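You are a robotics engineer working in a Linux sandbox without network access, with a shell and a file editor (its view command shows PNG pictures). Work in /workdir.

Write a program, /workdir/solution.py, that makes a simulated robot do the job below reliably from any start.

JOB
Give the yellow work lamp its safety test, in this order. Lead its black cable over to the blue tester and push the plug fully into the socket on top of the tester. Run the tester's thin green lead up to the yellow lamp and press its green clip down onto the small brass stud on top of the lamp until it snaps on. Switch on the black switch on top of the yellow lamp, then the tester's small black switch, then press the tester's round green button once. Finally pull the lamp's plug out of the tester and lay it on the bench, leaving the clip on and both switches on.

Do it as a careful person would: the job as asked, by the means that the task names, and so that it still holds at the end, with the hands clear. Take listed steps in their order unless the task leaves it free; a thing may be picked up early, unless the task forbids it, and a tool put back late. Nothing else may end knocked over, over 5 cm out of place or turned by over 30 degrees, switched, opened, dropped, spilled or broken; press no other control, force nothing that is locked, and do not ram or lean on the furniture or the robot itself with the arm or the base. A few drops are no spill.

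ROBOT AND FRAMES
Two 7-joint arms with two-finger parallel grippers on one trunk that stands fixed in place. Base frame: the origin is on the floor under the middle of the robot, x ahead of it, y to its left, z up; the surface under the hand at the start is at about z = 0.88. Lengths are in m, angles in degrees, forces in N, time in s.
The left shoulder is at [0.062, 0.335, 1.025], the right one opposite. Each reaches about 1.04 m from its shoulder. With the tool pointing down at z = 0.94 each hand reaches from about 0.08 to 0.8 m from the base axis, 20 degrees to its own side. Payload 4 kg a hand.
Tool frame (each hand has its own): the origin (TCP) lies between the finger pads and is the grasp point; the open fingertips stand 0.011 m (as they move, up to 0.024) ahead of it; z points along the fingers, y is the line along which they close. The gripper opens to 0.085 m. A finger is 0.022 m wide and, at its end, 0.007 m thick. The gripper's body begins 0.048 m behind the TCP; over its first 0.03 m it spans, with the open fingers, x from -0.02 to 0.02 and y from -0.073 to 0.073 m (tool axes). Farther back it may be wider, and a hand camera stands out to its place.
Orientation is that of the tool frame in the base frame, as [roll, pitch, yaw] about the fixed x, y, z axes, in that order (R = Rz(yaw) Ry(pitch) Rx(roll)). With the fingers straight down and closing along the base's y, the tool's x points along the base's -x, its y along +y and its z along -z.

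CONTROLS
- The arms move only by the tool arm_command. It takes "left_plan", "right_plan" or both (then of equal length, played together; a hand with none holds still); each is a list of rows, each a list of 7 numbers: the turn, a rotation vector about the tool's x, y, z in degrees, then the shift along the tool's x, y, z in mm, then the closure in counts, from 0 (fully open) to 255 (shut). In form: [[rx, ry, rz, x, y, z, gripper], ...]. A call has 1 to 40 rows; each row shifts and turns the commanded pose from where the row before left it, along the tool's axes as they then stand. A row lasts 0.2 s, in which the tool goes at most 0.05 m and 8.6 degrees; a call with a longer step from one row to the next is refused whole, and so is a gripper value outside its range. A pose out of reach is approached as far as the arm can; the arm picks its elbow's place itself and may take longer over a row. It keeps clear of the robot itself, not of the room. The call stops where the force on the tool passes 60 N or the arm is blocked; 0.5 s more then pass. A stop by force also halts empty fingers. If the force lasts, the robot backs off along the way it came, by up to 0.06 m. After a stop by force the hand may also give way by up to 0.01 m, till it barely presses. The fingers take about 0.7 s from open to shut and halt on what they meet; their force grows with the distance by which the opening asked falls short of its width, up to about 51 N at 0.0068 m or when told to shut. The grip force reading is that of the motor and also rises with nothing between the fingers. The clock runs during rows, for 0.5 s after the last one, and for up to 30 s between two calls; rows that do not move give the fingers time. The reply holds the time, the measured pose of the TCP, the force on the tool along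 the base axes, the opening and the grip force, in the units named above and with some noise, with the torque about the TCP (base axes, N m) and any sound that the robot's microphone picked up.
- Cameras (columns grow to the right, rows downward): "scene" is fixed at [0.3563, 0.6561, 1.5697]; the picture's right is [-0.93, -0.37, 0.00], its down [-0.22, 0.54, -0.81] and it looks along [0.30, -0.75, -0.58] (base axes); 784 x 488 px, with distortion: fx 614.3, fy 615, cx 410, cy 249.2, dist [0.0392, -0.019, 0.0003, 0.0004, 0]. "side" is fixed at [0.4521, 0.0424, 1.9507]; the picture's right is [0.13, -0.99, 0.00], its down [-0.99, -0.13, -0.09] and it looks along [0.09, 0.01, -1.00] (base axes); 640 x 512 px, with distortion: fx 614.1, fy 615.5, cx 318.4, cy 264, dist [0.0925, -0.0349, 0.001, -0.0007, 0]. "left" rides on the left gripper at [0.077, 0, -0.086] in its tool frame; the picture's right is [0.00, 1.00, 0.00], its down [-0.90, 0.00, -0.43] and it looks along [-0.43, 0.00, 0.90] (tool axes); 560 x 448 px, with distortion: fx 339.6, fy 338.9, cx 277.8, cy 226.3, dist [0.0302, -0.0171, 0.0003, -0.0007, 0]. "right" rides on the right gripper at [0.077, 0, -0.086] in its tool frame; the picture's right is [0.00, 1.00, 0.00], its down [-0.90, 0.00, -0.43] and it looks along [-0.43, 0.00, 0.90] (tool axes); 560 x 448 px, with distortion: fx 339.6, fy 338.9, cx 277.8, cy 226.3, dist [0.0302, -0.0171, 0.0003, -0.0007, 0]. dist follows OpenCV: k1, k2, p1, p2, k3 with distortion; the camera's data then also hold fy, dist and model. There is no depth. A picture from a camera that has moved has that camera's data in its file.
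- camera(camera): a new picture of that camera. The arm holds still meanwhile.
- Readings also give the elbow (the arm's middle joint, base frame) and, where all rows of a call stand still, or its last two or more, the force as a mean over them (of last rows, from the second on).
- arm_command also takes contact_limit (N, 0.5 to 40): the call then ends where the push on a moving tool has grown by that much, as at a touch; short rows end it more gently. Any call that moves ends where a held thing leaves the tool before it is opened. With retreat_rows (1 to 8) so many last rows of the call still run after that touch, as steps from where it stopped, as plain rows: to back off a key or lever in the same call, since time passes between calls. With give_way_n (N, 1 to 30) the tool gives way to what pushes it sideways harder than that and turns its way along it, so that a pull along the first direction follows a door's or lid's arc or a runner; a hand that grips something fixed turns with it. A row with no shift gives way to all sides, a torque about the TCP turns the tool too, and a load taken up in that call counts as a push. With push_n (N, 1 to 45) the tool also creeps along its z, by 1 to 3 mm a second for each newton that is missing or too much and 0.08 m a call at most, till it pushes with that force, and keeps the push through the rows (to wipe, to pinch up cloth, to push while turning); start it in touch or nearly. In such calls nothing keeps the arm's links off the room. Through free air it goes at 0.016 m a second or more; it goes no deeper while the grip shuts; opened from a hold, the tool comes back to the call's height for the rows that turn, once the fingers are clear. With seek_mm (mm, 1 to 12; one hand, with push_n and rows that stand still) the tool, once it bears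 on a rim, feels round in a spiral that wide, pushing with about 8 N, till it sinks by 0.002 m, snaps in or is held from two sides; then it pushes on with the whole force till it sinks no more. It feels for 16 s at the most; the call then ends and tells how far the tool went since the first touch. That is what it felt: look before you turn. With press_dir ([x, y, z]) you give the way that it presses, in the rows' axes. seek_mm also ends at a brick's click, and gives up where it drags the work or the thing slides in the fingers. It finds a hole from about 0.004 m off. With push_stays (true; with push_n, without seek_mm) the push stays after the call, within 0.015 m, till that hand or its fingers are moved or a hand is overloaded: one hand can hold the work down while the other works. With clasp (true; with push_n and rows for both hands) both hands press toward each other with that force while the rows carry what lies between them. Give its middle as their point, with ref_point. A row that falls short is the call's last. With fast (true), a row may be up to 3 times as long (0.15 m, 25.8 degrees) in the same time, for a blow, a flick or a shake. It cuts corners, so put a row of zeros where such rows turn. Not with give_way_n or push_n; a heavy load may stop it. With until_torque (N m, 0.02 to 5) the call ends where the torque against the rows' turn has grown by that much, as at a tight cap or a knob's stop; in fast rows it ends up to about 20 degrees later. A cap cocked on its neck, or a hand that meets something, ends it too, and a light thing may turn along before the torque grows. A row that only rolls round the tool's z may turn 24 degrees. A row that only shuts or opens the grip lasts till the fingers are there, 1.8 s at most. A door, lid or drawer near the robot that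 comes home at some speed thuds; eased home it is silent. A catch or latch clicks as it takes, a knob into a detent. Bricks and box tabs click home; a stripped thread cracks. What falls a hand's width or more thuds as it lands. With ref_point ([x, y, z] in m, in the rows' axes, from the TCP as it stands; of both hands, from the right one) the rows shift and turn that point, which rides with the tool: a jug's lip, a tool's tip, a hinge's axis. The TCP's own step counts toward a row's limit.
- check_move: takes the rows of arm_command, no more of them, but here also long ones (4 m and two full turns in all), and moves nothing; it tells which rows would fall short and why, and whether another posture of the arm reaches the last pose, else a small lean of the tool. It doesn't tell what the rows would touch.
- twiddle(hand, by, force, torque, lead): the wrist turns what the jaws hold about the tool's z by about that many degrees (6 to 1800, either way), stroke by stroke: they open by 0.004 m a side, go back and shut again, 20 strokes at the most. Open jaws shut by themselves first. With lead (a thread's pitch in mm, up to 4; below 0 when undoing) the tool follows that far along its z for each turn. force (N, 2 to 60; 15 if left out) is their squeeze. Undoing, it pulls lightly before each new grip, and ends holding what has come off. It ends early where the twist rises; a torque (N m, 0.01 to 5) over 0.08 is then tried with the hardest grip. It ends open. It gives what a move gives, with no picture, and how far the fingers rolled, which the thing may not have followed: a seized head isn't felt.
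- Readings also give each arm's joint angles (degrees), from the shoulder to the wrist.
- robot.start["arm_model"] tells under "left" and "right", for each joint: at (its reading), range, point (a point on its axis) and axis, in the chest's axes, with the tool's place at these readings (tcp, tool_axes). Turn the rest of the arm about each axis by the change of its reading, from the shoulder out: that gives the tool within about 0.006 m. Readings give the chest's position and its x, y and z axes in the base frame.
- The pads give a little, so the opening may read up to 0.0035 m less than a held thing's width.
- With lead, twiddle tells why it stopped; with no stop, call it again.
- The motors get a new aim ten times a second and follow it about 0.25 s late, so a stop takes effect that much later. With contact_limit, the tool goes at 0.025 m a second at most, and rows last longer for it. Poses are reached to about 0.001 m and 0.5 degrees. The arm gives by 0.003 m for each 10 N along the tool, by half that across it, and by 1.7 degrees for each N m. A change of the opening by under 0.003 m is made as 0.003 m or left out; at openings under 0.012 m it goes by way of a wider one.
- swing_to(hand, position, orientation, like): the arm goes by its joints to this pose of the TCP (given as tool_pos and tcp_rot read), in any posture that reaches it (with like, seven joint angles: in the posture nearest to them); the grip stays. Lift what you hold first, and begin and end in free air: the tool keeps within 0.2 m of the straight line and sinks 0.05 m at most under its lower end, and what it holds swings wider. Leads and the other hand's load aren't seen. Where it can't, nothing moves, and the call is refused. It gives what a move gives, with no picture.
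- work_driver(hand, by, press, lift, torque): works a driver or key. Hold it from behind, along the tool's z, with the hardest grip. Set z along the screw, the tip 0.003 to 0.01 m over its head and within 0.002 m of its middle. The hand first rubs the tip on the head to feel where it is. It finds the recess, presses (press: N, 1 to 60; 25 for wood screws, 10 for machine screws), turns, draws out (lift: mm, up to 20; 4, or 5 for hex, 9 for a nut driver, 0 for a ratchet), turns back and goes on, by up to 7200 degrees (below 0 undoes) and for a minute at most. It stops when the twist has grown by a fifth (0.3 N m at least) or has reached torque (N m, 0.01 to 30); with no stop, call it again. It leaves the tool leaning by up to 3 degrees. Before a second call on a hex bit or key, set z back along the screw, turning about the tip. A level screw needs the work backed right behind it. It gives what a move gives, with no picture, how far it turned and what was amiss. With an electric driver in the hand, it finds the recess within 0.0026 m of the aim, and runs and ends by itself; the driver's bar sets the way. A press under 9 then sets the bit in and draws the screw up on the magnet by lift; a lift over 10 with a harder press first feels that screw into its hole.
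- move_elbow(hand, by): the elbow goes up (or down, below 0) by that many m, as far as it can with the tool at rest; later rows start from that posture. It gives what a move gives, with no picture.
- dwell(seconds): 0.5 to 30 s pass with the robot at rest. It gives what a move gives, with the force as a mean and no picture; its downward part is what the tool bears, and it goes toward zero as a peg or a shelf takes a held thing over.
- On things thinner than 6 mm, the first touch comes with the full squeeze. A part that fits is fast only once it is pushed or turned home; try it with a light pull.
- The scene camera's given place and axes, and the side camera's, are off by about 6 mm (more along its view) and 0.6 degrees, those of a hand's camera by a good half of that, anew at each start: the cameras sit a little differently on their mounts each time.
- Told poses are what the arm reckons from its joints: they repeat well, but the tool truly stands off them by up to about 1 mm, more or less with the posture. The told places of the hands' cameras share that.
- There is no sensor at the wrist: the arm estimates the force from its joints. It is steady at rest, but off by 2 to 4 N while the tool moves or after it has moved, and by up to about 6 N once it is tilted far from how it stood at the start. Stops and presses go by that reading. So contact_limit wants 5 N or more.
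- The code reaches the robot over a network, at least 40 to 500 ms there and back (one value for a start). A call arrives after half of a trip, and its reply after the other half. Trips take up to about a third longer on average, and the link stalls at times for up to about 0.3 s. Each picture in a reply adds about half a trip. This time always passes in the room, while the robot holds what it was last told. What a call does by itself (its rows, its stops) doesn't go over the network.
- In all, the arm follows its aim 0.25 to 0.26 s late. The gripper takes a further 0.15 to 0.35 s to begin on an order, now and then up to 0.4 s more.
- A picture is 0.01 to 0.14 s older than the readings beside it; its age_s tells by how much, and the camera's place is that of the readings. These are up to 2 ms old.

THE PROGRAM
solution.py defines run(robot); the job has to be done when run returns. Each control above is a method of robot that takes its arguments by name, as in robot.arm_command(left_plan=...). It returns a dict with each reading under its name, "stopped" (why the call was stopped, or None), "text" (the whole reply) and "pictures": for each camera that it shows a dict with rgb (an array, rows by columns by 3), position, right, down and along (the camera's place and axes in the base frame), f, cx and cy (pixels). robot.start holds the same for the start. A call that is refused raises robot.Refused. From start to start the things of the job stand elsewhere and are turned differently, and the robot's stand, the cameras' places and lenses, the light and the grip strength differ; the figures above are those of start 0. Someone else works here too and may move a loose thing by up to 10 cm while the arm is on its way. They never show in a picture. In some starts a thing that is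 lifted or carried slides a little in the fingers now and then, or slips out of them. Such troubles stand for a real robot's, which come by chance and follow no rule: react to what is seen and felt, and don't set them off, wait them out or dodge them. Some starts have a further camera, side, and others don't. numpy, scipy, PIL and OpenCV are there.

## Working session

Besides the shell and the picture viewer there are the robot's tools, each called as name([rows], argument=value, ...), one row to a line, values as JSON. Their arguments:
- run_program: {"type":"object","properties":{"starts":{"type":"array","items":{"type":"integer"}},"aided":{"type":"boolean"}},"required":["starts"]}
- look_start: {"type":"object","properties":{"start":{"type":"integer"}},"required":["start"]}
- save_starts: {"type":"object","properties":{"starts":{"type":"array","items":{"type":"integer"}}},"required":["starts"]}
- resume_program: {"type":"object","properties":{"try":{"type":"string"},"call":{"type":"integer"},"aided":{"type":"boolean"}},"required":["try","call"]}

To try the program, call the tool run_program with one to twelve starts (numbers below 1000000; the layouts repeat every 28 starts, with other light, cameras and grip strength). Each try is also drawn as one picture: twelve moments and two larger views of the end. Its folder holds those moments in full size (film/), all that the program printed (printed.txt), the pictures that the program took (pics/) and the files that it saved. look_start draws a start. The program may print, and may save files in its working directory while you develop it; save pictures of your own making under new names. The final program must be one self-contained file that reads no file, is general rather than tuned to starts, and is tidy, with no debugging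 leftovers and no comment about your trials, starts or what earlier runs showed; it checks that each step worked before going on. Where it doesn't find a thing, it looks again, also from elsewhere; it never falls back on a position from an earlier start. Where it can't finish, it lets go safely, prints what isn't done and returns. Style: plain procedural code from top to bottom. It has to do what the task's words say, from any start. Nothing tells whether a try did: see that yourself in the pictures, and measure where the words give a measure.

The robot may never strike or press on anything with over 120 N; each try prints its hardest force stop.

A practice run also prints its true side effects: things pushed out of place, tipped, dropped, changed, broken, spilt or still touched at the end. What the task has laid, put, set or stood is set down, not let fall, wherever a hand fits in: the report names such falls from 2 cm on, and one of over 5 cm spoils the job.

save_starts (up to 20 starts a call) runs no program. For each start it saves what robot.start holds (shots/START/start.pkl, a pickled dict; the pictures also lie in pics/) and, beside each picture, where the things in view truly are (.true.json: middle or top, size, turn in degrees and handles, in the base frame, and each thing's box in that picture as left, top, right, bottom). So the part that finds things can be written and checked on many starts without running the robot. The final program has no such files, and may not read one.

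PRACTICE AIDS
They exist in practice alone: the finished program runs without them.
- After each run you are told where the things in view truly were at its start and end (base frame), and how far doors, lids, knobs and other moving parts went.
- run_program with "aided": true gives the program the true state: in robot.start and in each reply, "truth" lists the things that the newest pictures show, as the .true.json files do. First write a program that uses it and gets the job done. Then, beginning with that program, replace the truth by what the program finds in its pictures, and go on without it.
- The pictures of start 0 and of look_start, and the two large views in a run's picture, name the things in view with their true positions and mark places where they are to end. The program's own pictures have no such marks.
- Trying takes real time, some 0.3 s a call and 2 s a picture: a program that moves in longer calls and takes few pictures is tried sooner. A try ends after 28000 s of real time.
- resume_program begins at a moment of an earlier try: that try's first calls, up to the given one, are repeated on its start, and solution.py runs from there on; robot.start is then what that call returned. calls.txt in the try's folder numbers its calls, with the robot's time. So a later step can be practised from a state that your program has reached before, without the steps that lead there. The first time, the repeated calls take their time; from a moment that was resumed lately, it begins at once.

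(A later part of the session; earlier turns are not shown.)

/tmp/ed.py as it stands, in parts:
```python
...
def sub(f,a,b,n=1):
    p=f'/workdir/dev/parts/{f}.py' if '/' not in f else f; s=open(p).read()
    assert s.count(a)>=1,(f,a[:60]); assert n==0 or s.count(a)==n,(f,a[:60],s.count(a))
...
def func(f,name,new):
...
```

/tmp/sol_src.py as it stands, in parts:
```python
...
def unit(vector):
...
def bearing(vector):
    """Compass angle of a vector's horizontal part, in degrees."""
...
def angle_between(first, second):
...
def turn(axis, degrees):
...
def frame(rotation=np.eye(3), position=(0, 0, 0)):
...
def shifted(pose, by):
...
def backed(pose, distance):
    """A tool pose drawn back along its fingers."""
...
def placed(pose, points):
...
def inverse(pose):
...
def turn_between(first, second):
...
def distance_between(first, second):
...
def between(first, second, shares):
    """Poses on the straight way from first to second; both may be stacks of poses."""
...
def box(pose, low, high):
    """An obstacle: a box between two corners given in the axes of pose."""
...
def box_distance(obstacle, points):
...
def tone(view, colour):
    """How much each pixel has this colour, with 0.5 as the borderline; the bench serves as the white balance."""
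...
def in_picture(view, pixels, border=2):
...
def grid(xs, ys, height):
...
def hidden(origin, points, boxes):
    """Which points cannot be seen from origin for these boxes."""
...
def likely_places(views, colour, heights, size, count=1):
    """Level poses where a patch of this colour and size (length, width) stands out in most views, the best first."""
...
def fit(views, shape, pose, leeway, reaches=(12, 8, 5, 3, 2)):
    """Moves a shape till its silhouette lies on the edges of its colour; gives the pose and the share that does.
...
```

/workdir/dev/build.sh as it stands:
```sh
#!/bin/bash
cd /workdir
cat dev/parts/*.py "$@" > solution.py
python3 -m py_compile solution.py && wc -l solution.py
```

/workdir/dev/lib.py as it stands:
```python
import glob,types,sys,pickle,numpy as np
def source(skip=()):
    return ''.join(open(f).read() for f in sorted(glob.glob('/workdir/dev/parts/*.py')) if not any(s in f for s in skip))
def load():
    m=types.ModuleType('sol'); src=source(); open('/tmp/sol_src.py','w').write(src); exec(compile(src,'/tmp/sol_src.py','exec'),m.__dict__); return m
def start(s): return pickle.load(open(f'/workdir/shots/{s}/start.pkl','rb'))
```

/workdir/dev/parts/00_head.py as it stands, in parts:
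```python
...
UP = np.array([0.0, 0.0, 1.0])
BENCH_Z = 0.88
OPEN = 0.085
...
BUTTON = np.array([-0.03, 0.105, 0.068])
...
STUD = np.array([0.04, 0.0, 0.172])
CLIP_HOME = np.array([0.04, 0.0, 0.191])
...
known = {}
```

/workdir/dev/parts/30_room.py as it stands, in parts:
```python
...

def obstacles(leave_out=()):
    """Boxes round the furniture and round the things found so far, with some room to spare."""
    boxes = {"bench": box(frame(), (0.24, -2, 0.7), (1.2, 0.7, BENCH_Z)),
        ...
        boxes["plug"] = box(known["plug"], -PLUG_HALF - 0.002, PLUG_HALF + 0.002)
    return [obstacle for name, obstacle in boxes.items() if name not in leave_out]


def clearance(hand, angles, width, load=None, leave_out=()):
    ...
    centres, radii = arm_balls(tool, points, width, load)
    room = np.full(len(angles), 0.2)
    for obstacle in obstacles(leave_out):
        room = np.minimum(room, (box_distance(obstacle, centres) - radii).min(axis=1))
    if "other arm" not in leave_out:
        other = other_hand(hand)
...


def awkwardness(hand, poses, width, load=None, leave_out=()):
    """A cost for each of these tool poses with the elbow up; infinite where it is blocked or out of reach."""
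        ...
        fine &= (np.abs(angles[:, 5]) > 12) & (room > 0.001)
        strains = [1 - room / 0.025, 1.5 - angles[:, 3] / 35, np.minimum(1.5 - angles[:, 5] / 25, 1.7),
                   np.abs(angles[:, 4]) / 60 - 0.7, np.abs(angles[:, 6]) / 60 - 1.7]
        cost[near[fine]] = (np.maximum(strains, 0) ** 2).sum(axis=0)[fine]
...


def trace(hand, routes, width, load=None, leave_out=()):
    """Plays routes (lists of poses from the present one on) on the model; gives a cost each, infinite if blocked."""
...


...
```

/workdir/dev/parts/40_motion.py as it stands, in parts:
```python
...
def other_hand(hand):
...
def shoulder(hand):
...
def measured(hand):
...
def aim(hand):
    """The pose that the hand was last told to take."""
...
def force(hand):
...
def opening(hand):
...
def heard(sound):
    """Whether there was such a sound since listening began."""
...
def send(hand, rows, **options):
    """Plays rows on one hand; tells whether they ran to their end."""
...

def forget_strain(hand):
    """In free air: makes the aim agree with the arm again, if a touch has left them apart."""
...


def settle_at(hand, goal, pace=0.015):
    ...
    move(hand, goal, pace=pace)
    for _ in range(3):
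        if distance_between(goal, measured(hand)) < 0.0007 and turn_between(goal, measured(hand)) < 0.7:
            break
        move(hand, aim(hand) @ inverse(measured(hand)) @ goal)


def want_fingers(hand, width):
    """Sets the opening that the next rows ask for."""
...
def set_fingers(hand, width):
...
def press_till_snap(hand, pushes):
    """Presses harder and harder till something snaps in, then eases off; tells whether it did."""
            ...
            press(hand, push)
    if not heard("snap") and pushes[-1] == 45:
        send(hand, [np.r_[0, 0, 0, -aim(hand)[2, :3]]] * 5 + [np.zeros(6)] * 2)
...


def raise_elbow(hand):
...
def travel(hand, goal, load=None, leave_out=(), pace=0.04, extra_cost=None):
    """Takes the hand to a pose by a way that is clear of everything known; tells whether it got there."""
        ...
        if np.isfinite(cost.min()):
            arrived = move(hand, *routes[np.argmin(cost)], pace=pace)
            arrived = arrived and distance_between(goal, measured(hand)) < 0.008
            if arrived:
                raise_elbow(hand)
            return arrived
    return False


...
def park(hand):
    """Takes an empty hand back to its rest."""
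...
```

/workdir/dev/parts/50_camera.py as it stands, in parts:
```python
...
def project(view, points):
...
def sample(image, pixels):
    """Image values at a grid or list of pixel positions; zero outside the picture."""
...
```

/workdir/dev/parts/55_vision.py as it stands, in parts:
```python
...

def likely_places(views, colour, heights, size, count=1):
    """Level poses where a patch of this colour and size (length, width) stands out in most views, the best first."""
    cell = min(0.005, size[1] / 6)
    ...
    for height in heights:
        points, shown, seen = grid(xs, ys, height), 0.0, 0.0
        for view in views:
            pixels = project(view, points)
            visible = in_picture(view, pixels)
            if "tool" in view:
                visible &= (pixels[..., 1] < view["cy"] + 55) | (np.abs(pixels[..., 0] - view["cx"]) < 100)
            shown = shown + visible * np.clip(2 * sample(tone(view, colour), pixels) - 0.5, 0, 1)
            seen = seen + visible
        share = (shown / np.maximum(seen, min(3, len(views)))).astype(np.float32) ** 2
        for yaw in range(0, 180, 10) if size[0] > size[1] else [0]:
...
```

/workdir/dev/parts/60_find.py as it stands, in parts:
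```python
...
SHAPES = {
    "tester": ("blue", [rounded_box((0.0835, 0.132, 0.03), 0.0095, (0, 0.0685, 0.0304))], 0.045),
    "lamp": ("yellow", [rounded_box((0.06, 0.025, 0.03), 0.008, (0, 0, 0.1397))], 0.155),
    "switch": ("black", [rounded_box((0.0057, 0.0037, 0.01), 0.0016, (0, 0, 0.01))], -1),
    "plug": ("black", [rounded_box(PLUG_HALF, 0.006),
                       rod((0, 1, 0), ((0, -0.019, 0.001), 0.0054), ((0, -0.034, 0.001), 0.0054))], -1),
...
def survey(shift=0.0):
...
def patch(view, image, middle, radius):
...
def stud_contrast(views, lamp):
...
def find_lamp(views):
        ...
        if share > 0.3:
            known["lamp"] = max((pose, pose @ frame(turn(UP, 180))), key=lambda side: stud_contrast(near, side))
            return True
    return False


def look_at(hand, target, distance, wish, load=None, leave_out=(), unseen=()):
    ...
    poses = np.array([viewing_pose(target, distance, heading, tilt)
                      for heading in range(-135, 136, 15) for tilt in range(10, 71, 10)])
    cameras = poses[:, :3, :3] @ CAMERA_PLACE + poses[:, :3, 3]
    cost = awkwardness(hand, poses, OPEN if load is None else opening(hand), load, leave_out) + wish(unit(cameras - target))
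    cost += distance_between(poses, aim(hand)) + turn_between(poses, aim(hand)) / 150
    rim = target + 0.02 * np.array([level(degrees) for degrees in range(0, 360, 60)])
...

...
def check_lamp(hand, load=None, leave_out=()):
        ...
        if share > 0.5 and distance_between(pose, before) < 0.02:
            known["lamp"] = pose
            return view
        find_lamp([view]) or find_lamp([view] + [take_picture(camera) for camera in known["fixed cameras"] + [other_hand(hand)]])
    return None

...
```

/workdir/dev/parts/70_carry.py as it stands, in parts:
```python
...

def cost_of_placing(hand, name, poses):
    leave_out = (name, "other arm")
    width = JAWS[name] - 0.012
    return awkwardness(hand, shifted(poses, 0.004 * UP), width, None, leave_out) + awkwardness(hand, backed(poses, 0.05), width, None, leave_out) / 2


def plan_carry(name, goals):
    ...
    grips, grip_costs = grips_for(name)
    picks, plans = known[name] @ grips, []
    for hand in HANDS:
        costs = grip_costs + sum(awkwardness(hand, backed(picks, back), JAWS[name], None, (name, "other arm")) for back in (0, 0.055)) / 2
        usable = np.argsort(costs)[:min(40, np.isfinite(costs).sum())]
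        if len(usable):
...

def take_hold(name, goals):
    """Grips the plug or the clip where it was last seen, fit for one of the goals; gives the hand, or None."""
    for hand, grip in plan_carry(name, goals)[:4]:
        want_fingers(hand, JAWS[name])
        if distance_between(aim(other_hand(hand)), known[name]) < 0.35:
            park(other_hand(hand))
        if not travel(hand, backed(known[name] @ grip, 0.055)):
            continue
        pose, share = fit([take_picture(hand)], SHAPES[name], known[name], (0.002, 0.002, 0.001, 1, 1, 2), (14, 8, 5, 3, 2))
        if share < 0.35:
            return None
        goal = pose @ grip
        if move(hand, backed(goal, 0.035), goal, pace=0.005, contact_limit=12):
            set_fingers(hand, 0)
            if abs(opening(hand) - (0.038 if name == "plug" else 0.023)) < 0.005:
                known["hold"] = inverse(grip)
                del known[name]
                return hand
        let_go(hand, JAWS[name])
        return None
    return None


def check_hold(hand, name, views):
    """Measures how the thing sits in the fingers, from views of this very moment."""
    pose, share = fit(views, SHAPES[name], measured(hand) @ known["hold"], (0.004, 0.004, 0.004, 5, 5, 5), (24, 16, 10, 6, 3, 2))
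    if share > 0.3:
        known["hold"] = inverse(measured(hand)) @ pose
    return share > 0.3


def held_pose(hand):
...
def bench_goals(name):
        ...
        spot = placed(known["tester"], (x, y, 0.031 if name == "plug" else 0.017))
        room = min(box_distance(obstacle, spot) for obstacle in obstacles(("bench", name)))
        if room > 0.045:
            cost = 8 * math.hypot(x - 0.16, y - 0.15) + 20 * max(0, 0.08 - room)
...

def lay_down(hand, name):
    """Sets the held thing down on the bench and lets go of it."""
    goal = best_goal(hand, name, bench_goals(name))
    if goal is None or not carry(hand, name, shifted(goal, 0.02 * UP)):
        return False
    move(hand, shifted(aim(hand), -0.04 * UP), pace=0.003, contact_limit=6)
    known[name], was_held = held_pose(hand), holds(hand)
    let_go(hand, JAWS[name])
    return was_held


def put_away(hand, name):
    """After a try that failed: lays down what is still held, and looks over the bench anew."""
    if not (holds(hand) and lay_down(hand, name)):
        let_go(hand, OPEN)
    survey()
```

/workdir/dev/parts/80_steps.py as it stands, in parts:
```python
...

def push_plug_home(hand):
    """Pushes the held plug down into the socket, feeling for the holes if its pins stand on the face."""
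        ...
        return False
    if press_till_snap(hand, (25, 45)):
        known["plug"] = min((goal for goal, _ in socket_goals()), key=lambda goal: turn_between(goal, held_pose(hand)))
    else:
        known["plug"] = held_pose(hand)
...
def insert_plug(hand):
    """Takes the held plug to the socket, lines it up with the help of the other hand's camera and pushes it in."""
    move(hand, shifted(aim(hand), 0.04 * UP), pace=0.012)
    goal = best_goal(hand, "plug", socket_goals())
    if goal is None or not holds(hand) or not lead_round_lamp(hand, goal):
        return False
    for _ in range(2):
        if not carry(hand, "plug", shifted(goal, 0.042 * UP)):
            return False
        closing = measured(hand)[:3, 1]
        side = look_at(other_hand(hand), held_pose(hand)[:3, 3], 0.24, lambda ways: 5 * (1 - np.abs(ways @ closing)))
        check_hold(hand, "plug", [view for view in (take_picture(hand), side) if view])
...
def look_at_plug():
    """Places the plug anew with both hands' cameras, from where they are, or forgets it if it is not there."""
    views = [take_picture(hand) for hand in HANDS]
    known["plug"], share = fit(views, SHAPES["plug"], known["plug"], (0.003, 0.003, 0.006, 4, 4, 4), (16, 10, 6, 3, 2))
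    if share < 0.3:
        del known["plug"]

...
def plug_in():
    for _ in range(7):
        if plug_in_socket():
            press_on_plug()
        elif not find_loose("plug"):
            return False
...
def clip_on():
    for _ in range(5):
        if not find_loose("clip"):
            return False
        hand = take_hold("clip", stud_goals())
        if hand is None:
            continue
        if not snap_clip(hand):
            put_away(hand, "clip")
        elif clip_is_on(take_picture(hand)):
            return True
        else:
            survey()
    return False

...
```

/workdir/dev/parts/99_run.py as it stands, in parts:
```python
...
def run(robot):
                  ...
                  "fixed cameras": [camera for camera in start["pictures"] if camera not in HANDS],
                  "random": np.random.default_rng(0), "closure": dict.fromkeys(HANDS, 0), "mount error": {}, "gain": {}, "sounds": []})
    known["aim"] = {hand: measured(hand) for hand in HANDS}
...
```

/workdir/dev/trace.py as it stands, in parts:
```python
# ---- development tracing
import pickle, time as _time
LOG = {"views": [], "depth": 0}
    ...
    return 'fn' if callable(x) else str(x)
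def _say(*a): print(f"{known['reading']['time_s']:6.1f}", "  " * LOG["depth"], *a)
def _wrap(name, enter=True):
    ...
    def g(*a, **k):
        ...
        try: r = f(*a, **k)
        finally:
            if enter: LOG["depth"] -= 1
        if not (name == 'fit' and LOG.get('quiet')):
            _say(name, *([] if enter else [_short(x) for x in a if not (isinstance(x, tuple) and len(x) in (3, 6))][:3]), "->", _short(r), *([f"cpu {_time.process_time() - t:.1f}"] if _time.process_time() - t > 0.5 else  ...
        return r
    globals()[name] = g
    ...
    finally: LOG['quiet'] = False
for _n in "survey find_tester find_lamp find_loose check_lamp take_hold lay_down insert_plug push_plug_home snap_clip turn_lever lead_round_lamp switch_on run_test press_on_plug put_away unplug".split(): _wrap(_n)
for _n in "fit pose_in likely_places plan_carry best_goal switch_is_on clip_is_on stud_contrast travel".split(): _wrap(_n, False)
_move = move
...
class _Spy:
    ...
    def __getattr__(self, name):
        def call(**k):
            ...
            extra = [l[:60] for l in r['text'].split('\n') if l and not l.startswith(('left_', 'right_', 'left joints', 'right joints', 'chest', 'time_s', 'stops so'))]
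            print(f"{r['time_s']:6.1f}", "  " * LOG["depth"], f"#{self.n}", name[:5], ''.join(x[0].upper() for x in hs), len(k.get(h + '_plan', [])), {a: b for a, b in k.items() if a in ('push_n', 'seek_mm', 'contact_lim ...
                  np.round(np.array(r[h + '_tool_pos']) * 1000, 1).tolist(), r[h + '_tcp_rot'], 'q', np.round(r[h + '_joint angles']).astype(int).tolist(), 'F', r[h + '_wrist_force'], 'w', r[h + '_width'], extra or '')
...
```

View /tmp/a.png

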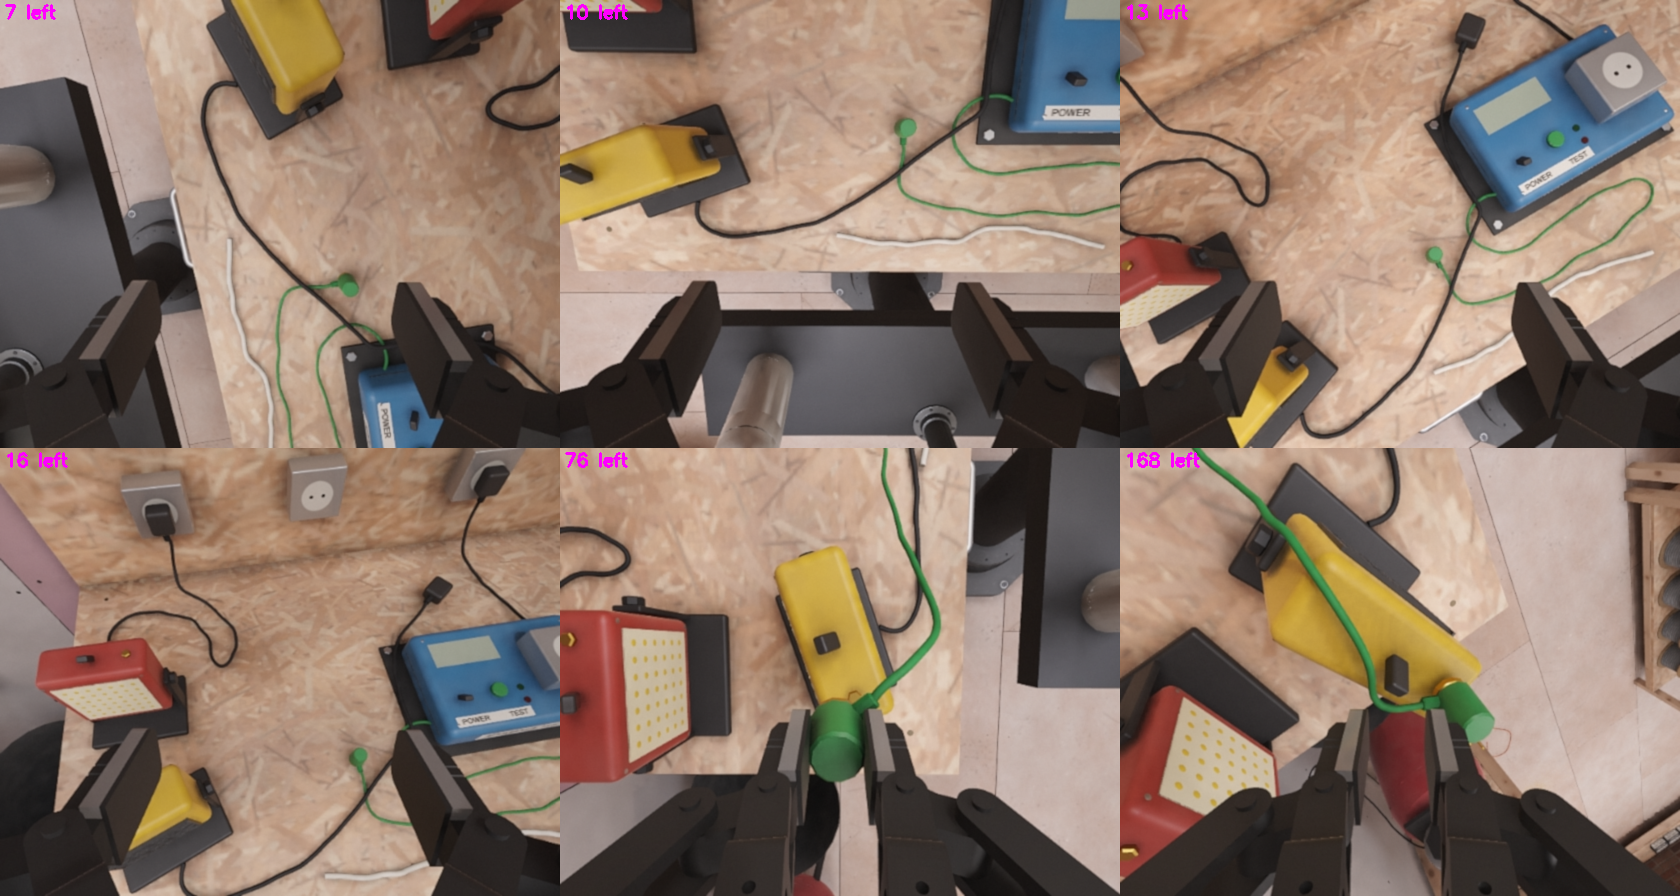

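```bash
cd /workdir; cat > /tmp/e2.py <<'EOF'
import sys; sys.path.insert(0,'/workdir/dev')
from ed import *
# room
sub('30_room','''def obstacles(leave_out=()):
    """Boxes round the furniture and round the things found so far, with some room to spare."""''','''def named_boxes():
    """Boxes round the furniture and round the things found so far, with some room to spare."""''')
sub('30_room','''    return [obstacle for name, obstacle in boxes.items() if name not in leave_out]
''','''    return boxes


def obstacles(leave_out=()):
    return [obstacle for name, obstacle in named_boxes().items() if name not in leave_out]


def boxes_of(*words):
    return [obstacle for name, obstacle in named_boxes().items() if name.endswith(words)]


def room_at(points, boxes):
    return np.min([box_distance(obstacle, points) for obstacle in boxes], axis=0)
''')
sub('30_room','''    room = np.full(len(angles), 0.2)
    for obstacle in obstacles(leave_out):
        room = np.minimum(room, (box_distance(obstacle, centres) - radii).min(axis=1))
''','''    room = (room_at(centres, obstacles(leave_out)) - radii).min(axis=1)
''')
sub('30_room','''        strains = [1 - room / 0.025, 1.5 - angles[:, 3] / 35, np.minimum(1.5 - angles[:, 5] / 25, 1.7),
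                   np.abs(angles[:, 4]) / 60 - 0.7, np.abs(angles[:, 6]) / 60 - 1.7]''','''        strains = [1 - room / 0.025, 1.5 - angles[:, 3] / 35, angles[:, 3] / 15 - 7.3, np.abs(angles[:, 4]) / 50 - 0.7,
                   np.minimum(1.8 - angles[:, 5] / 22, 1.9), np.abs(angles[:, 6]) / 50 - 2]''')
sub('30_room','''def trace(hand''','''def effort(hand, poses):
    """A cost for the leverage that an upright push or pull at these tool poses has on shoulder and wrist."""
    reach = np.linalg.norm(poses[:, :2, 3] - shoulder(hand)[:2], axis=1)
    return (reach / 0.6) ** 4 + 4 * (1 - poses[:, 2, 2] ** 2) ** 2


def trace(hand''')
# motion
func('40_motion','forget_strain','''
def off_aim(hand):
    return distance_between(aim(hand), measured(hand)) > 0.003 or turn_between(aim(hand), measured(hand)) > 1.5


def forget_strain(hand):
    """In free air: lets the arm catch up with its aim, or else makes the aim agree with the arm."""
    if off_aim(hand):
        send(hand, [np.zeros(6)] * 3)
    if off_aim(hand):
        known["aim"][hand] = measured(hand)
''')
sub('40_motion','''    for _ in range(3):
        if distance_between(goal, measured(hand)) < 0.0007 and turn_between(goal, measured(hand)) < 0.7:
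            break
        move(hand, aim(hand) @ inverse(measured(hand)) @ goal)''','''    for _ in range(2):
        if distance_between(goal, measured(hand)) < 0.0009 and turn_between(goal, measured(hand)) < 0.9:
            break
        move(hand, between(aim(hand), aim(hand) @ inverse(measured(hand)) @ goal, [0.75])[0])''')
sub('40_motion','''            arrived = move(hand, *routes[np.argmin(cost)], pace=pace)
            arrived = arrived and distance_between(goal, measured(hand)) < 0.008
            if arrived:
                raise_elbow(hand)
            return arrived
''','''            if not move(hand, *routes[np.argmin(cost)], pace=pace):
                return False
            raise_elbow(hand)
            forget_strain(hand)
            if 0.003 < distance_between(goal, aim(hand)) < 0.03:
                move(hand, goal, pace=0.01)
            return distance_between(goal, measured(hand)) < 0.008
''')
sub('40_motion','''    if not heard("snap") and pushes[-1] == 45:''','''    if not heard("snap") and force(hand)[2] > 38:''')
# vision
sub('55_vision','''def likely_places(views, colour, heights, size, count=1):
    """Level poses where a patch of this colour and size (length, width) stands out in most views, the best first."""''','''def likely_places(views, colour, heights, size, count=1, solids=()):
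    """Level poses where a patch of this colour and size (length, width) stands out in most views, the best first.

    It is not sought within the solids, which are boxes, nor expected in views where they hide it.
    """''')
sub('55_vision','''        points, shown, seen = grid(xs, ys, height), 0.0, 0.0
        for view in views:
            pixels = project(view, points)
            visible = in_picture(view, pixels)
''','''        points, shown, seen = grid(xs, ys, height), 0.0, 0.0
        free = room_at(points, solids) > size[1] / 4 if solids else True
        for view in views:
            pixels = project(view, points)
            visible = in_picture(view, pixels) & free
''')
sub('55_vision','''            shown = shown + visible *''','''            visible[visible] = ~hidden(view["pose"][:3, 3], points[visible], solids)
            shown = shown + visible *''')
sub('55_vision','np.maximum(seen, min(3, len(views)))','np.maximum(seen, min(2.3, len(views)))')
# find
func('60_find','stud_contrast','''
def stud_evidence(views, lamp):
    """Above zero where the pictures show a dark spot at the stud's place on the lamp, below where they show none."""
    evidence = 0.0
    for view in views:
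        bright, _, away = patch(view, view["rgb"][..., :2].sum(axis=-1), placed(lamp, STUD), 0.016)
        green = patch(view, tone(view, "green"), placed(lamp, STUD), 0.008)[0]
        if away is not None and green.max() < 0.5:
            contrast = 1 - bright[away < 0.004].mean() / np.median(bright[(away > 0.013) & (away < 0.016)])
            evidence += np.clip(contrast - 0.08, -0.08, 0.15)
    return evidence


def face_lamp(views):
    """Turns the lamp's frame round if the stud is at its other end."""
    turned = known["lamp"] @ frame(turn(UP, 180))
    if not known["clip is on"] and stud_evidence(views, turned) > stud_evidence(views, known["lamp"]) + 0.04:
        known["lamp"] = turned
''')
sub('60_find','''            known["lamp"] = max((pose, pose @ frame(turn(UP, 180))), key=lambda side: stud_contrast(near, side))
''','''            sides = (pose, pose @ frame(turn(UP, 180)))
            known["lamp"] = min(sides, key=lambda side: turn_between(side, known.get("lamp", pose)))
            face_lamp(near)
''')
sub('60_find','''            known["lamp"] = pose
            return view
''','''            known["lamp"] = pose
            face_lamp([view])
            return view
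''')
sub('60_find','for tilt in range(10, 71, 10)])','for tilt in range(10, 61, 10)])')
sub('60_find','''    cost = awkwardness(hand, poses, OPEN if load is None else opening(hand), load, leave_out) + wish(unit(cameras - target))
    cost += distance_between(poses, aim(hand))''','''    cost = 2 * awkwardness(hand, poses, OPEN if load is None else opening(hand), load, leave_out)
    cost += wish(unit(cameras - target)) + distance_between(poses, aim(hand))''')
func('60_find','find_loose','''
def cable_near(views, middle):
    """Points round a place that are black in all of these views, and not for a known thing: a cable."""
    steps = np.arange(-0.06, 0.061, 0.003)
    heights = np.arange(max(BENCH_Z + 0.003, middle[2] - 0.03), middle[2] + 0.07, 0.003)
    points = np.array([grid(middle[0] + steps, middle[1] + steps, height) for height in heights])
    dark = boxes_of("plate", "foot", "yoke", "switch", "plug")
    black = len(views) > 1
    for view in views:
        pixels = project(view, points.reshape(len(heights), -1, 3))
        black = black & (sample(cv2.dilate(tone(view, "black"), np.ones((3, 3))), pixels) > 0.5)
    points = points.reshape(len(heights), -1, 3)[black]
    for view in views:
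        origin = view["pose"][:3, 3]
        points = points[~hidden(origin, origin + 3 * (points - origin), view["screens"] + dark)]
    return points


def places_for(name, views, count):
    """Where these views suggest the plug or the clip: on the bench, on the tester, in the socket or on the lamp."""
    size, heights = (0.036, (0.018, 0.031, 0.08, 0.109)) if name == "plug" else (0.022, (0.016, 0.076, 0.19))
    solids = boxes_of("head", "foot", "yoke", "plate", "tester", "socket", "button", "outlet", "gun", "wall")
    places = likely_places(views, SHAPES[name][0], BENCH_Z + np.array(heights), (size, size), count, solids)
    return [place[:3, 3] for place in places if np.linalg.norm(place[:3, 3] - placed(known["tester"], BUTTON)) > 0.03]


def look_closely(name, place, least_share):
    """Places the plug or the clip from two close views of a place; tells whether it is there."""
    hand = nearer_hand(place)
    want_fingers(hand, OPEN)
    if distance_between(aim(other_hand(hand)), frame(position=place)) < 0.35:
        park(other_hand(hand))
    first = look_at(hand, place, 0.2, from_above)
    if first is None:
        return False
    sight = first["pose"][:3, 3] - place
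    second = look_at(hand, place, 0.2, lambda ways: (np.maximum(42 - angle_between(ways, sight), 0) / 12) ** 2)
    views = [view for view in (first, second) if view]
    for near in places_for(name, views, 2):
        pose, share = pose_in(views, name, near)
        if share > least_share and room_at(pose[:3, 3], obstacles()) > 0.005:
            known[name] = pose
            known["cable"] = cable_near(views, pose[:3, 3])
            return True
    return False


def find_loose(name):
    """Finds the plug or the clip: where it was last, else by the views of the whole bench, else by new ones."""
    least_share = 0.62 if name == "plug" else 0.5
    if name in known and look_closely(name, known.pop(name)[:3, 3], least_share):
        return True
    for shift in (None, 0.0, 0.05):
        if shift is not None:
            survey(shift)
            least_share -= 0.07
        if any(look_closely(name, place, least_share) for place in places_for(name, known["survey"], 4)[:3]):
            return True
    return False
''')
# carry
sub('70_carry','''def cost_of_placing(hand, name, poses):
    leave_out = (name, "other arm")
    width = JAWS[name] - 0.012
    return awkwardness(hand, shifted(poses, 0.004 * UP), width, None, leave_out) + awkwardness(hand, backed(poses, 0.05), width, None, leave_out) / 2
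''','''def cost_of_working(hand, name, poses, width):
    """A cost for gripping or letting go at these tool poses; off the bench, that goes with a hard push or pull."""
    at_work, drawn_back = (awkwardness(hand, tools, width, None, (name, "other arm"))
                           for tools in (shifted(poses, 0.002 * UP), backed(poses, 0.055)))
    return 0.7 * at_work + 0.5 * drawn_back + effort(hand, poses) * (poses[:, 2, 3] > BENCH_Z + 0.1)


def cost_of_placing(hand, name, poses):
    return cost_of_working(hand, name, poses, JAWS[name] - 0.01)


def cable_in_jaws(poses, width):
    """A cost for the cable that the fingers would meet or catch on their way to these tool poses."""
    jaws = [box(pose, (-0.014, -width / 2 - 0.009, -0.1), (0.014, width / 2 + 0.009, 0.026)) for pose in poses]
    return np.sqrt([np.sum(box_distance(space, known["cable"]) < 0) for space in jaws])
''')
sub('70_carry','''        costs = grip_costs + sum(awkwardness(hand, backed(picks, back), JAWS[name], None, (name, "other arm")) for back in (0, 0.055)) / 2
''','''        costs = grip_costs + cost_of_working(hand, name, picks, JAWS[name])
        for tried_hand, tried in known["tried"]:
            alike = (distance_between(picks, tried) < 0.02) & (turn_between(picks, tried) < 25)
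            costs += alike * (2 if tried_hand == hand else 0.5)
''')
sub('70_carry','''    picks, plans = known[name] @ grips, []
''','''    picks, plans = known[name] @ grips, []
    grip_costs += cable_in_jaws(picks, JAWS[name])
''')
func('70_carry','take_hold','''
def take_hold(name, goals):
    """Grips the plug or the clip where it was last seen, fit for one of the goals; gives the hand, or None."""
    for hand, grip in plan_carry(name, goals)[:4]:
        want_fingers(hand, JAWS[name])
        if distance_between(aim(other_hand(hand)), known[name]) < 0.35:
            park(other_hand(hand))
        if not travel(hand, backed(known[name] @ grip, 0.055)):
            continue
        leeway = (0.002, 0.002, 0.001, 1, 1, 2)
        pose, share = fit([take_picture(hand)], SHAPES[name], known[name], leeway, (14, 8, 5, 3, 2))
        goal = pose @ grip
        known["tried"].append((hand, goal))
        if share < 0.35:
            return None
        if move(hand, backed(goal, 0.035), goal, pace=0.005, contact_limit=12) and not off_aim(hand):
            set_fingers(hand, 0)
            if abs(opening(hand) - (0.038 if name == "plug" else 0.0225)) < 0.0045:
                known["hold"] = inverse(grip)
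                del known[name]
                return hand
        let_go(hand, JAWS[name])
        return None
    return None


def lift(hand):
    """Lifts what was just gripped back the way the fingers came; tells whether it came along."""
    out = shifted(backed(aim(hand), 0.03), 0.004 * UP)
    return move(hand, out, shifted(out, 0.02 * UP), pace=0.012) and holds(hand)
''')
sub('70_carry','''        room = min(box_distance(obstacle, spot) for obstacle in obstacles(("bench", name)))
''','''        room = room_at(spot, obstacles(("bench", name)))
''')
func('70_carry','lay_down','''
def lay_down(hand, name):
    """Sets the held thing down on a free part of the bench, or failing that right below, and lets go of it."""
    goals = bench_goals(name)
    for _ in range(3):
        goal = best_goal(hand, name, goals) if goals and holds(hand) else None
        if goal is None or carry(hand, name, shifted(goal, 0.02 * UP)):
            break
        goals = [entry for entry in goals if distance_between(entry[0], goal) > 0.01]
    if holds(hand):
        move(hand, shifted(aim(hand), (BENCH_Z + 0.005 - held_pose(hand)[2, 3]) * UP), pace=0.003, contact_limit=6)
    if holds(hand):
        known[name] = held_pose(hand)
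    let_go(hand, JAWS[name])
''')
func('70_carry','put_away','''
def put_away(hand, name):
    """After a try that failed: lays down what is still held, and looks over the bench anew."""
    lay_down(hand, name)
    survey()
''')
# steps
sub('80_steps','''    move(hand, shifted(aim(hand), 0.04 * UP), pace=0.012)
    goal = best_goal(hand, "plug", socket_goals())
    if goal is None or not holds(hand) or not lead_round_lamp(hand, goal):''','''    goal = best_goal(hand, "plug", socket_goals()) if lift(hand) else None
    if goal is None or not lead_round_lamp(hand, goal):''')
sub('80_steps','''    move(hand, shifted(aim(hand), 0.04 * UP), pace=0.012)
    for _ in range(3):
''','''    for _ in range(2):
''')
sub('80_steps','if not snap_clip(hand):','if not (lift(hand) and snap_clip(hand)):')
sub('80_steps','''        elif clip_is_on(take_picture(hand)):
            return True
        else:
            survey()
''','''        elif clip_is_on(take_picture(hand)):
            known["clip is on"] = True
            return True
''')
sub('80_steps','''        if not find_loose("clip"):
            return False
        hand = take_hold("clip", stud_goals())
''','''        if not find_loose("clip"):
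            return False
        if heard("snap") and np.linalg.norm(known["clip"][:3, 3] - placed(known["lamp"], CLIP_HOME)) < 0.006:
            known["clip is on"] = True
            return True
        hand = take_hold("clip", stud_goals())
''')
func('80_steps','unplug','''
def pull_plug(hand):
    """Pulls the gripped plug straight up; tells whether it came out and is still held."""
    move(hand, shifted(aim(hand), 0.055 * UP), pace=0.005)
    forget_strain(hand)
    return holds(hand) and above_home(held_pose(hand)) > 0.03


def plug_on_bench():
    return known["plug"][2, 3] < BENCH_Z + 0.037


def unplug():
    known["cable"] = np.zeros((0, 3))
    for _ in range(6):
        in_socket = plug_in_socket()
        hand = take_hold("plug", bench_goals("plug"))
        if hand and (pull_plug(hand) if in_socket else lift(hand)):
            check_hold(hand, "plug", [take_picture(hand)])
            lay_down(hand, "plug")
        elif hand:
            known["plug"] = held_pose(hand)
            let_go(hand, JAWS["plug"])
        if not find_loose("plug"):
            return False
        if plug_on_bench():
            return True
    return False
''')
sub('80_steps','''    known["plug"], share = fit(views, SHAPES["plug"], known["plug"], (0.003, 0.003, 0.006, 4, 4, 4), (16, 10, 6, 3, 2))
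    if share < 0.3:
        del known["plug"]''','''    pose, share = fit(views, SHAPES["plug"], known["plug"], (0.003, 0.003, 0.006, 4, 4, 4), (16, 10, 6, 3, 2))
    if share < 0.3:
        return find_loose("plug")
    if not heard("snap") or distance_between(pose, known["plug"]) > 0.005:
        known["plug"] = pose
    return True''')
sub('80_steps','''from where they are, or forgets it if it is not there."""''','''from where they are, or else looks for it."""''')
sub('80_steps','''        if plug_in_socket():
            look_at_plug()
''','''        if plug_in_socket() and not look_at_plug():
            return False
''')
sub('80_steps','''        known["plug"] = min((goal for goal, _ in socket_goals()), key=lambda goal: turn_between(goal, held_pose(hand)))
''','''        known["plug"] = seated(held_pose(hand))
''')
sub('80_steps','''        press_till_snap(hand, (25, 45))
        move(hand, shifted(aim(hand), 0.07''','''        if press_till_snap(hand, (25, 45)):
            known["plug"] = seated(known["plug"])
        move(hand, shifted(aim(hand), 0.07''')
sub('80_steps','''def push_plug_home''','''def seated(pose):
    return min((goal for goal, _ in socket_goals()), key=lambda goal: turn_between(goal, pose))


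def push_plug_home''')
sub('80_steps','lambda ways: 5 * (1 - np.abs(ways @ closing))','lambda ways: 4 * (1 - np.abs(ways @ closing))')
sub('99_run','"sounds": []}','"sounds": [], "tried": [], "clip is on": False}')
T='/workdir/dev/trace.py'
sub(T,'stud_contrast','stud_evidence cable_near')
sub(T,'import pickle, time as _time','''import pickle, time as _time, builtins, traceback
_LINES = []
def _log(*a): _LINES.append(" ".join(map(str, a)))
def print(*a): _log(*a); builtins.print(*a)''')
sub(T,'def _say(*a): print(','def _say(*a): _log(')
sub(T,'''            print(f"{r['time_s']''','''            _log(f"{r['time_s']''')
sub(T,'''    finally:
        keep =''','''    finally:
        open('trace.txt', 'w').write("\\n".join(_LINES) + "\\n")
        keep =''')
EOF
python3 /tmp/e2.py && dev/build.sh dev/trace.py
cat > /tmp/t4.py <<'EOF'
import sys,time; sys.path.insert(0,'/workdir/dev')
from lib import *; from rv import *
m=load()
for r in ('011_start17','012_start0','012_start1','012_start15','012_start23'):
    V,K=load_run('runs/'+r); m.known.clear(); m.known.update(K); m.known['clip is on']=False
    for k in ('plug','clip','lamp'): m.known.pop(k,None)
    sv=[rgb(v) for i,v in V.items() if i<=18]
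    m.find_lamp(sv); L=m.known['lamp']; near=[v for v in sv if 'tool' in v]
    print(r,np.round(L[:3,3],3),round(m.bearing(L[:3,0])),m.stud_evidence(near,L),m.stud_evidence(near,L@m.frame(m.turn(m.UP,180))))
    for n in ('plug','clip'):
        t=time.time(); print('  ',n,np.round(m.places_for(n,sv,4),3).tolist(),round(time.time()-t,1))
V,K=load_run('runs/012_start1'); m.known.update(K)
m.known['clip']=m.frame(m.turn(m.UP,-90),(0.57,0.12,0.897))
c=m.cable_near([rgb(V[62]),rgb(V[65])],m.known['clip'][:3,3]); m.known['cable']=c; print(len(c))
for y in np.unique(np.round(c[:,1],3))[::4]:
    k=np.abs(c[:,1]-y)<0.001; print(y,np.round(c[k].min(0),3),np.round(c[k].max(0),3))
m.known['tried']=[]; m.known['lamp']=m.frame(m.turn(m.UP,105),(0.545,0.397,0.88))
m.known['reading']=start(1)
for h,g in m.plan_carry('clip',m.stud_goals())[:5]:
    p=m.known['clip']@g; print(h,np.round(p[:3,2],2),np.round(p[:3,1],2),m.cable_in_jaws([p],0.042))
EOF
python3 /tmp/t4.py
```

```text
1665 solution.py
011_start17 [0.552 0.232 0.88 ] -173 0.6 -0.21988945
   plug [[0.805, 0.085, 0.911], [0.545, 0.37, 0.989], [0.62, -0.28, 0.898], [0.5, -0.28, 0.898]] 1.0
   clip [[0.472, 0.117, 0.896], [0.508, 0.022, 0.896], [0.424, -0.092, 0.896]] 1.4
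012_start0 [0.614 0.248 0.88 ] 11 0.3 -0.22915278
   plug [[0.875, 0.075, 0.911], [0.59, 0.355, 0.989], [0.66, 0.21, 0.911], [0.59, 0.395, 0.989]] 1.1
   clip [[0.519, 0.125, 0.896], [0.56, 0.022, 0.896], [0.519, 0.081, 0.956]] 1.5
012_start1 [0.545 0.399 0.88 ] 104 0.15 -0.077160016
   plug [[0.94, 0.045, 0.898], [0.645, 0.375, 0.96], [0.645, 0.415, 0.96], [0.51, 0.345, 0.989]] 1.1
   clip [[0.571, 0.121, 0.896], [0.611, 0.022, 0.896], [0.556, 0.084, 0.956]] 1.5
012_start15 [0.717 0.075 0.88 ] 167 0.3743667 -0.15566358
   plug [[0.8, 0.185, 0.911], [0.73, 0.125, 0.96], [0.765, 0.115, 0.911], [0.745, 0.025, 0.911]] 1.0
   clip [[0.523, 0.073, 0.896], [0.56, -0.026, 0.896], [0.519, 0.04, 0.956]] 1.4
012_start23 [0.475 0.39  0.88 ] 109 0.0 -0.23186783
   plug [[0.785, -0.095, 0.911], [0.59, 0.415, 0.989], [0.535, -0.28, 0.898], [0.59, 0.36, 0.989]] 1.1
   clip [[0.519, 0.121, 0.896], [0.552, 0.022, 0.896]] 1.5
563
0.06 [0.579 0.06  0.925] [0.606 0.06  0.949]
0.072 [0.585 0.072 0.922] [0.6   0.072 0.943]
0.084 [0.591 0.084 0.919] [0.597 0.084 0.931]
0.096 [0.588 0.096 0.919] [0.591 0.096 0.928]
0.108 [0.567 0.108 0.886] [0.588 0.108 0.925]
0.12 [0.549 0.12  0.883] [0.582 0.12  0.94 ]
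0.132 [0.57  0.132 0.907] [0.576 0.132 0.922]
0.144 [0.564 0.144 0.907] [0.57  0.144 0.919]
0.156 [0.558 0.156 0.907] [0.564 0.156 0.919]
0.168 [0.552 0.168 0.904] [0.558 0.168 0.916]
0.18 [0.546 0.18  0.901] [0.552 0.18  0.913]
left [ 0.66  0.38 -0.64] [ 0.5  -0.87  0.  ] [8.77496439]
left [ 0.49  0.59 -0.64] [ 0.77 -0.64  0.  ] [9.74679434]
left [ 0.56  0.32 -0.77] [ 0.5  -0.87  0.  ] [11.44552314]
left [ 0.66  0.38 -0.64] [-0.5   0.87  0.  ] [8.77496439]
left [ 0.56  0.66 -0.5 ] [ 0.77 -0.64  0.  ] [8.06225775]
```

```bash
cd /workdir; ls; ls dev dev/parts runs; wc -l dev/parts/*.py solution.py
```

```text
__pycache__
dev
pics
runs
shots
solution.py
start0
dev:
base.py
build.sh
dbg.py
ed.py
geo.py
lg.sh
lib.py
model0.py
mont.py
parts
pm.py
rv.py
summ.py
t_ik.py
trace.py
x_collect.py
x_mech.py
x_tog.py

dev/parts:
00_head.py
10_geometry.py
20_arm.py
30_room.py
40_motion.py
50_camera.py
55_vision.py
60_find.py
70_carry.py
80_steps.py
99_run.py

runs:
003_start0
004_start0
005_start17
006_start17
007_start17
008_start0
009_start0
010_start0
011_start17
012_start0
012_start1
012_start15
012_start23
    65 dev/parts/00_head.py
    97 dev/parts/10_geometry.py
    94 dev/parts/20_arm.py
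   120 dev/parts/30_room.py
   199 dev/parts/40_motion.py
    80 dev/parts/50_camera.py
   174 dev/parts/55_vision.py
   240 dev/parts/60_find.py
   170 dev/parts/70_carry.py
   314 dev/parts/80_steps.py
    34 dev/parts/99_run.py
  1665 solution.py
  3252 total
```

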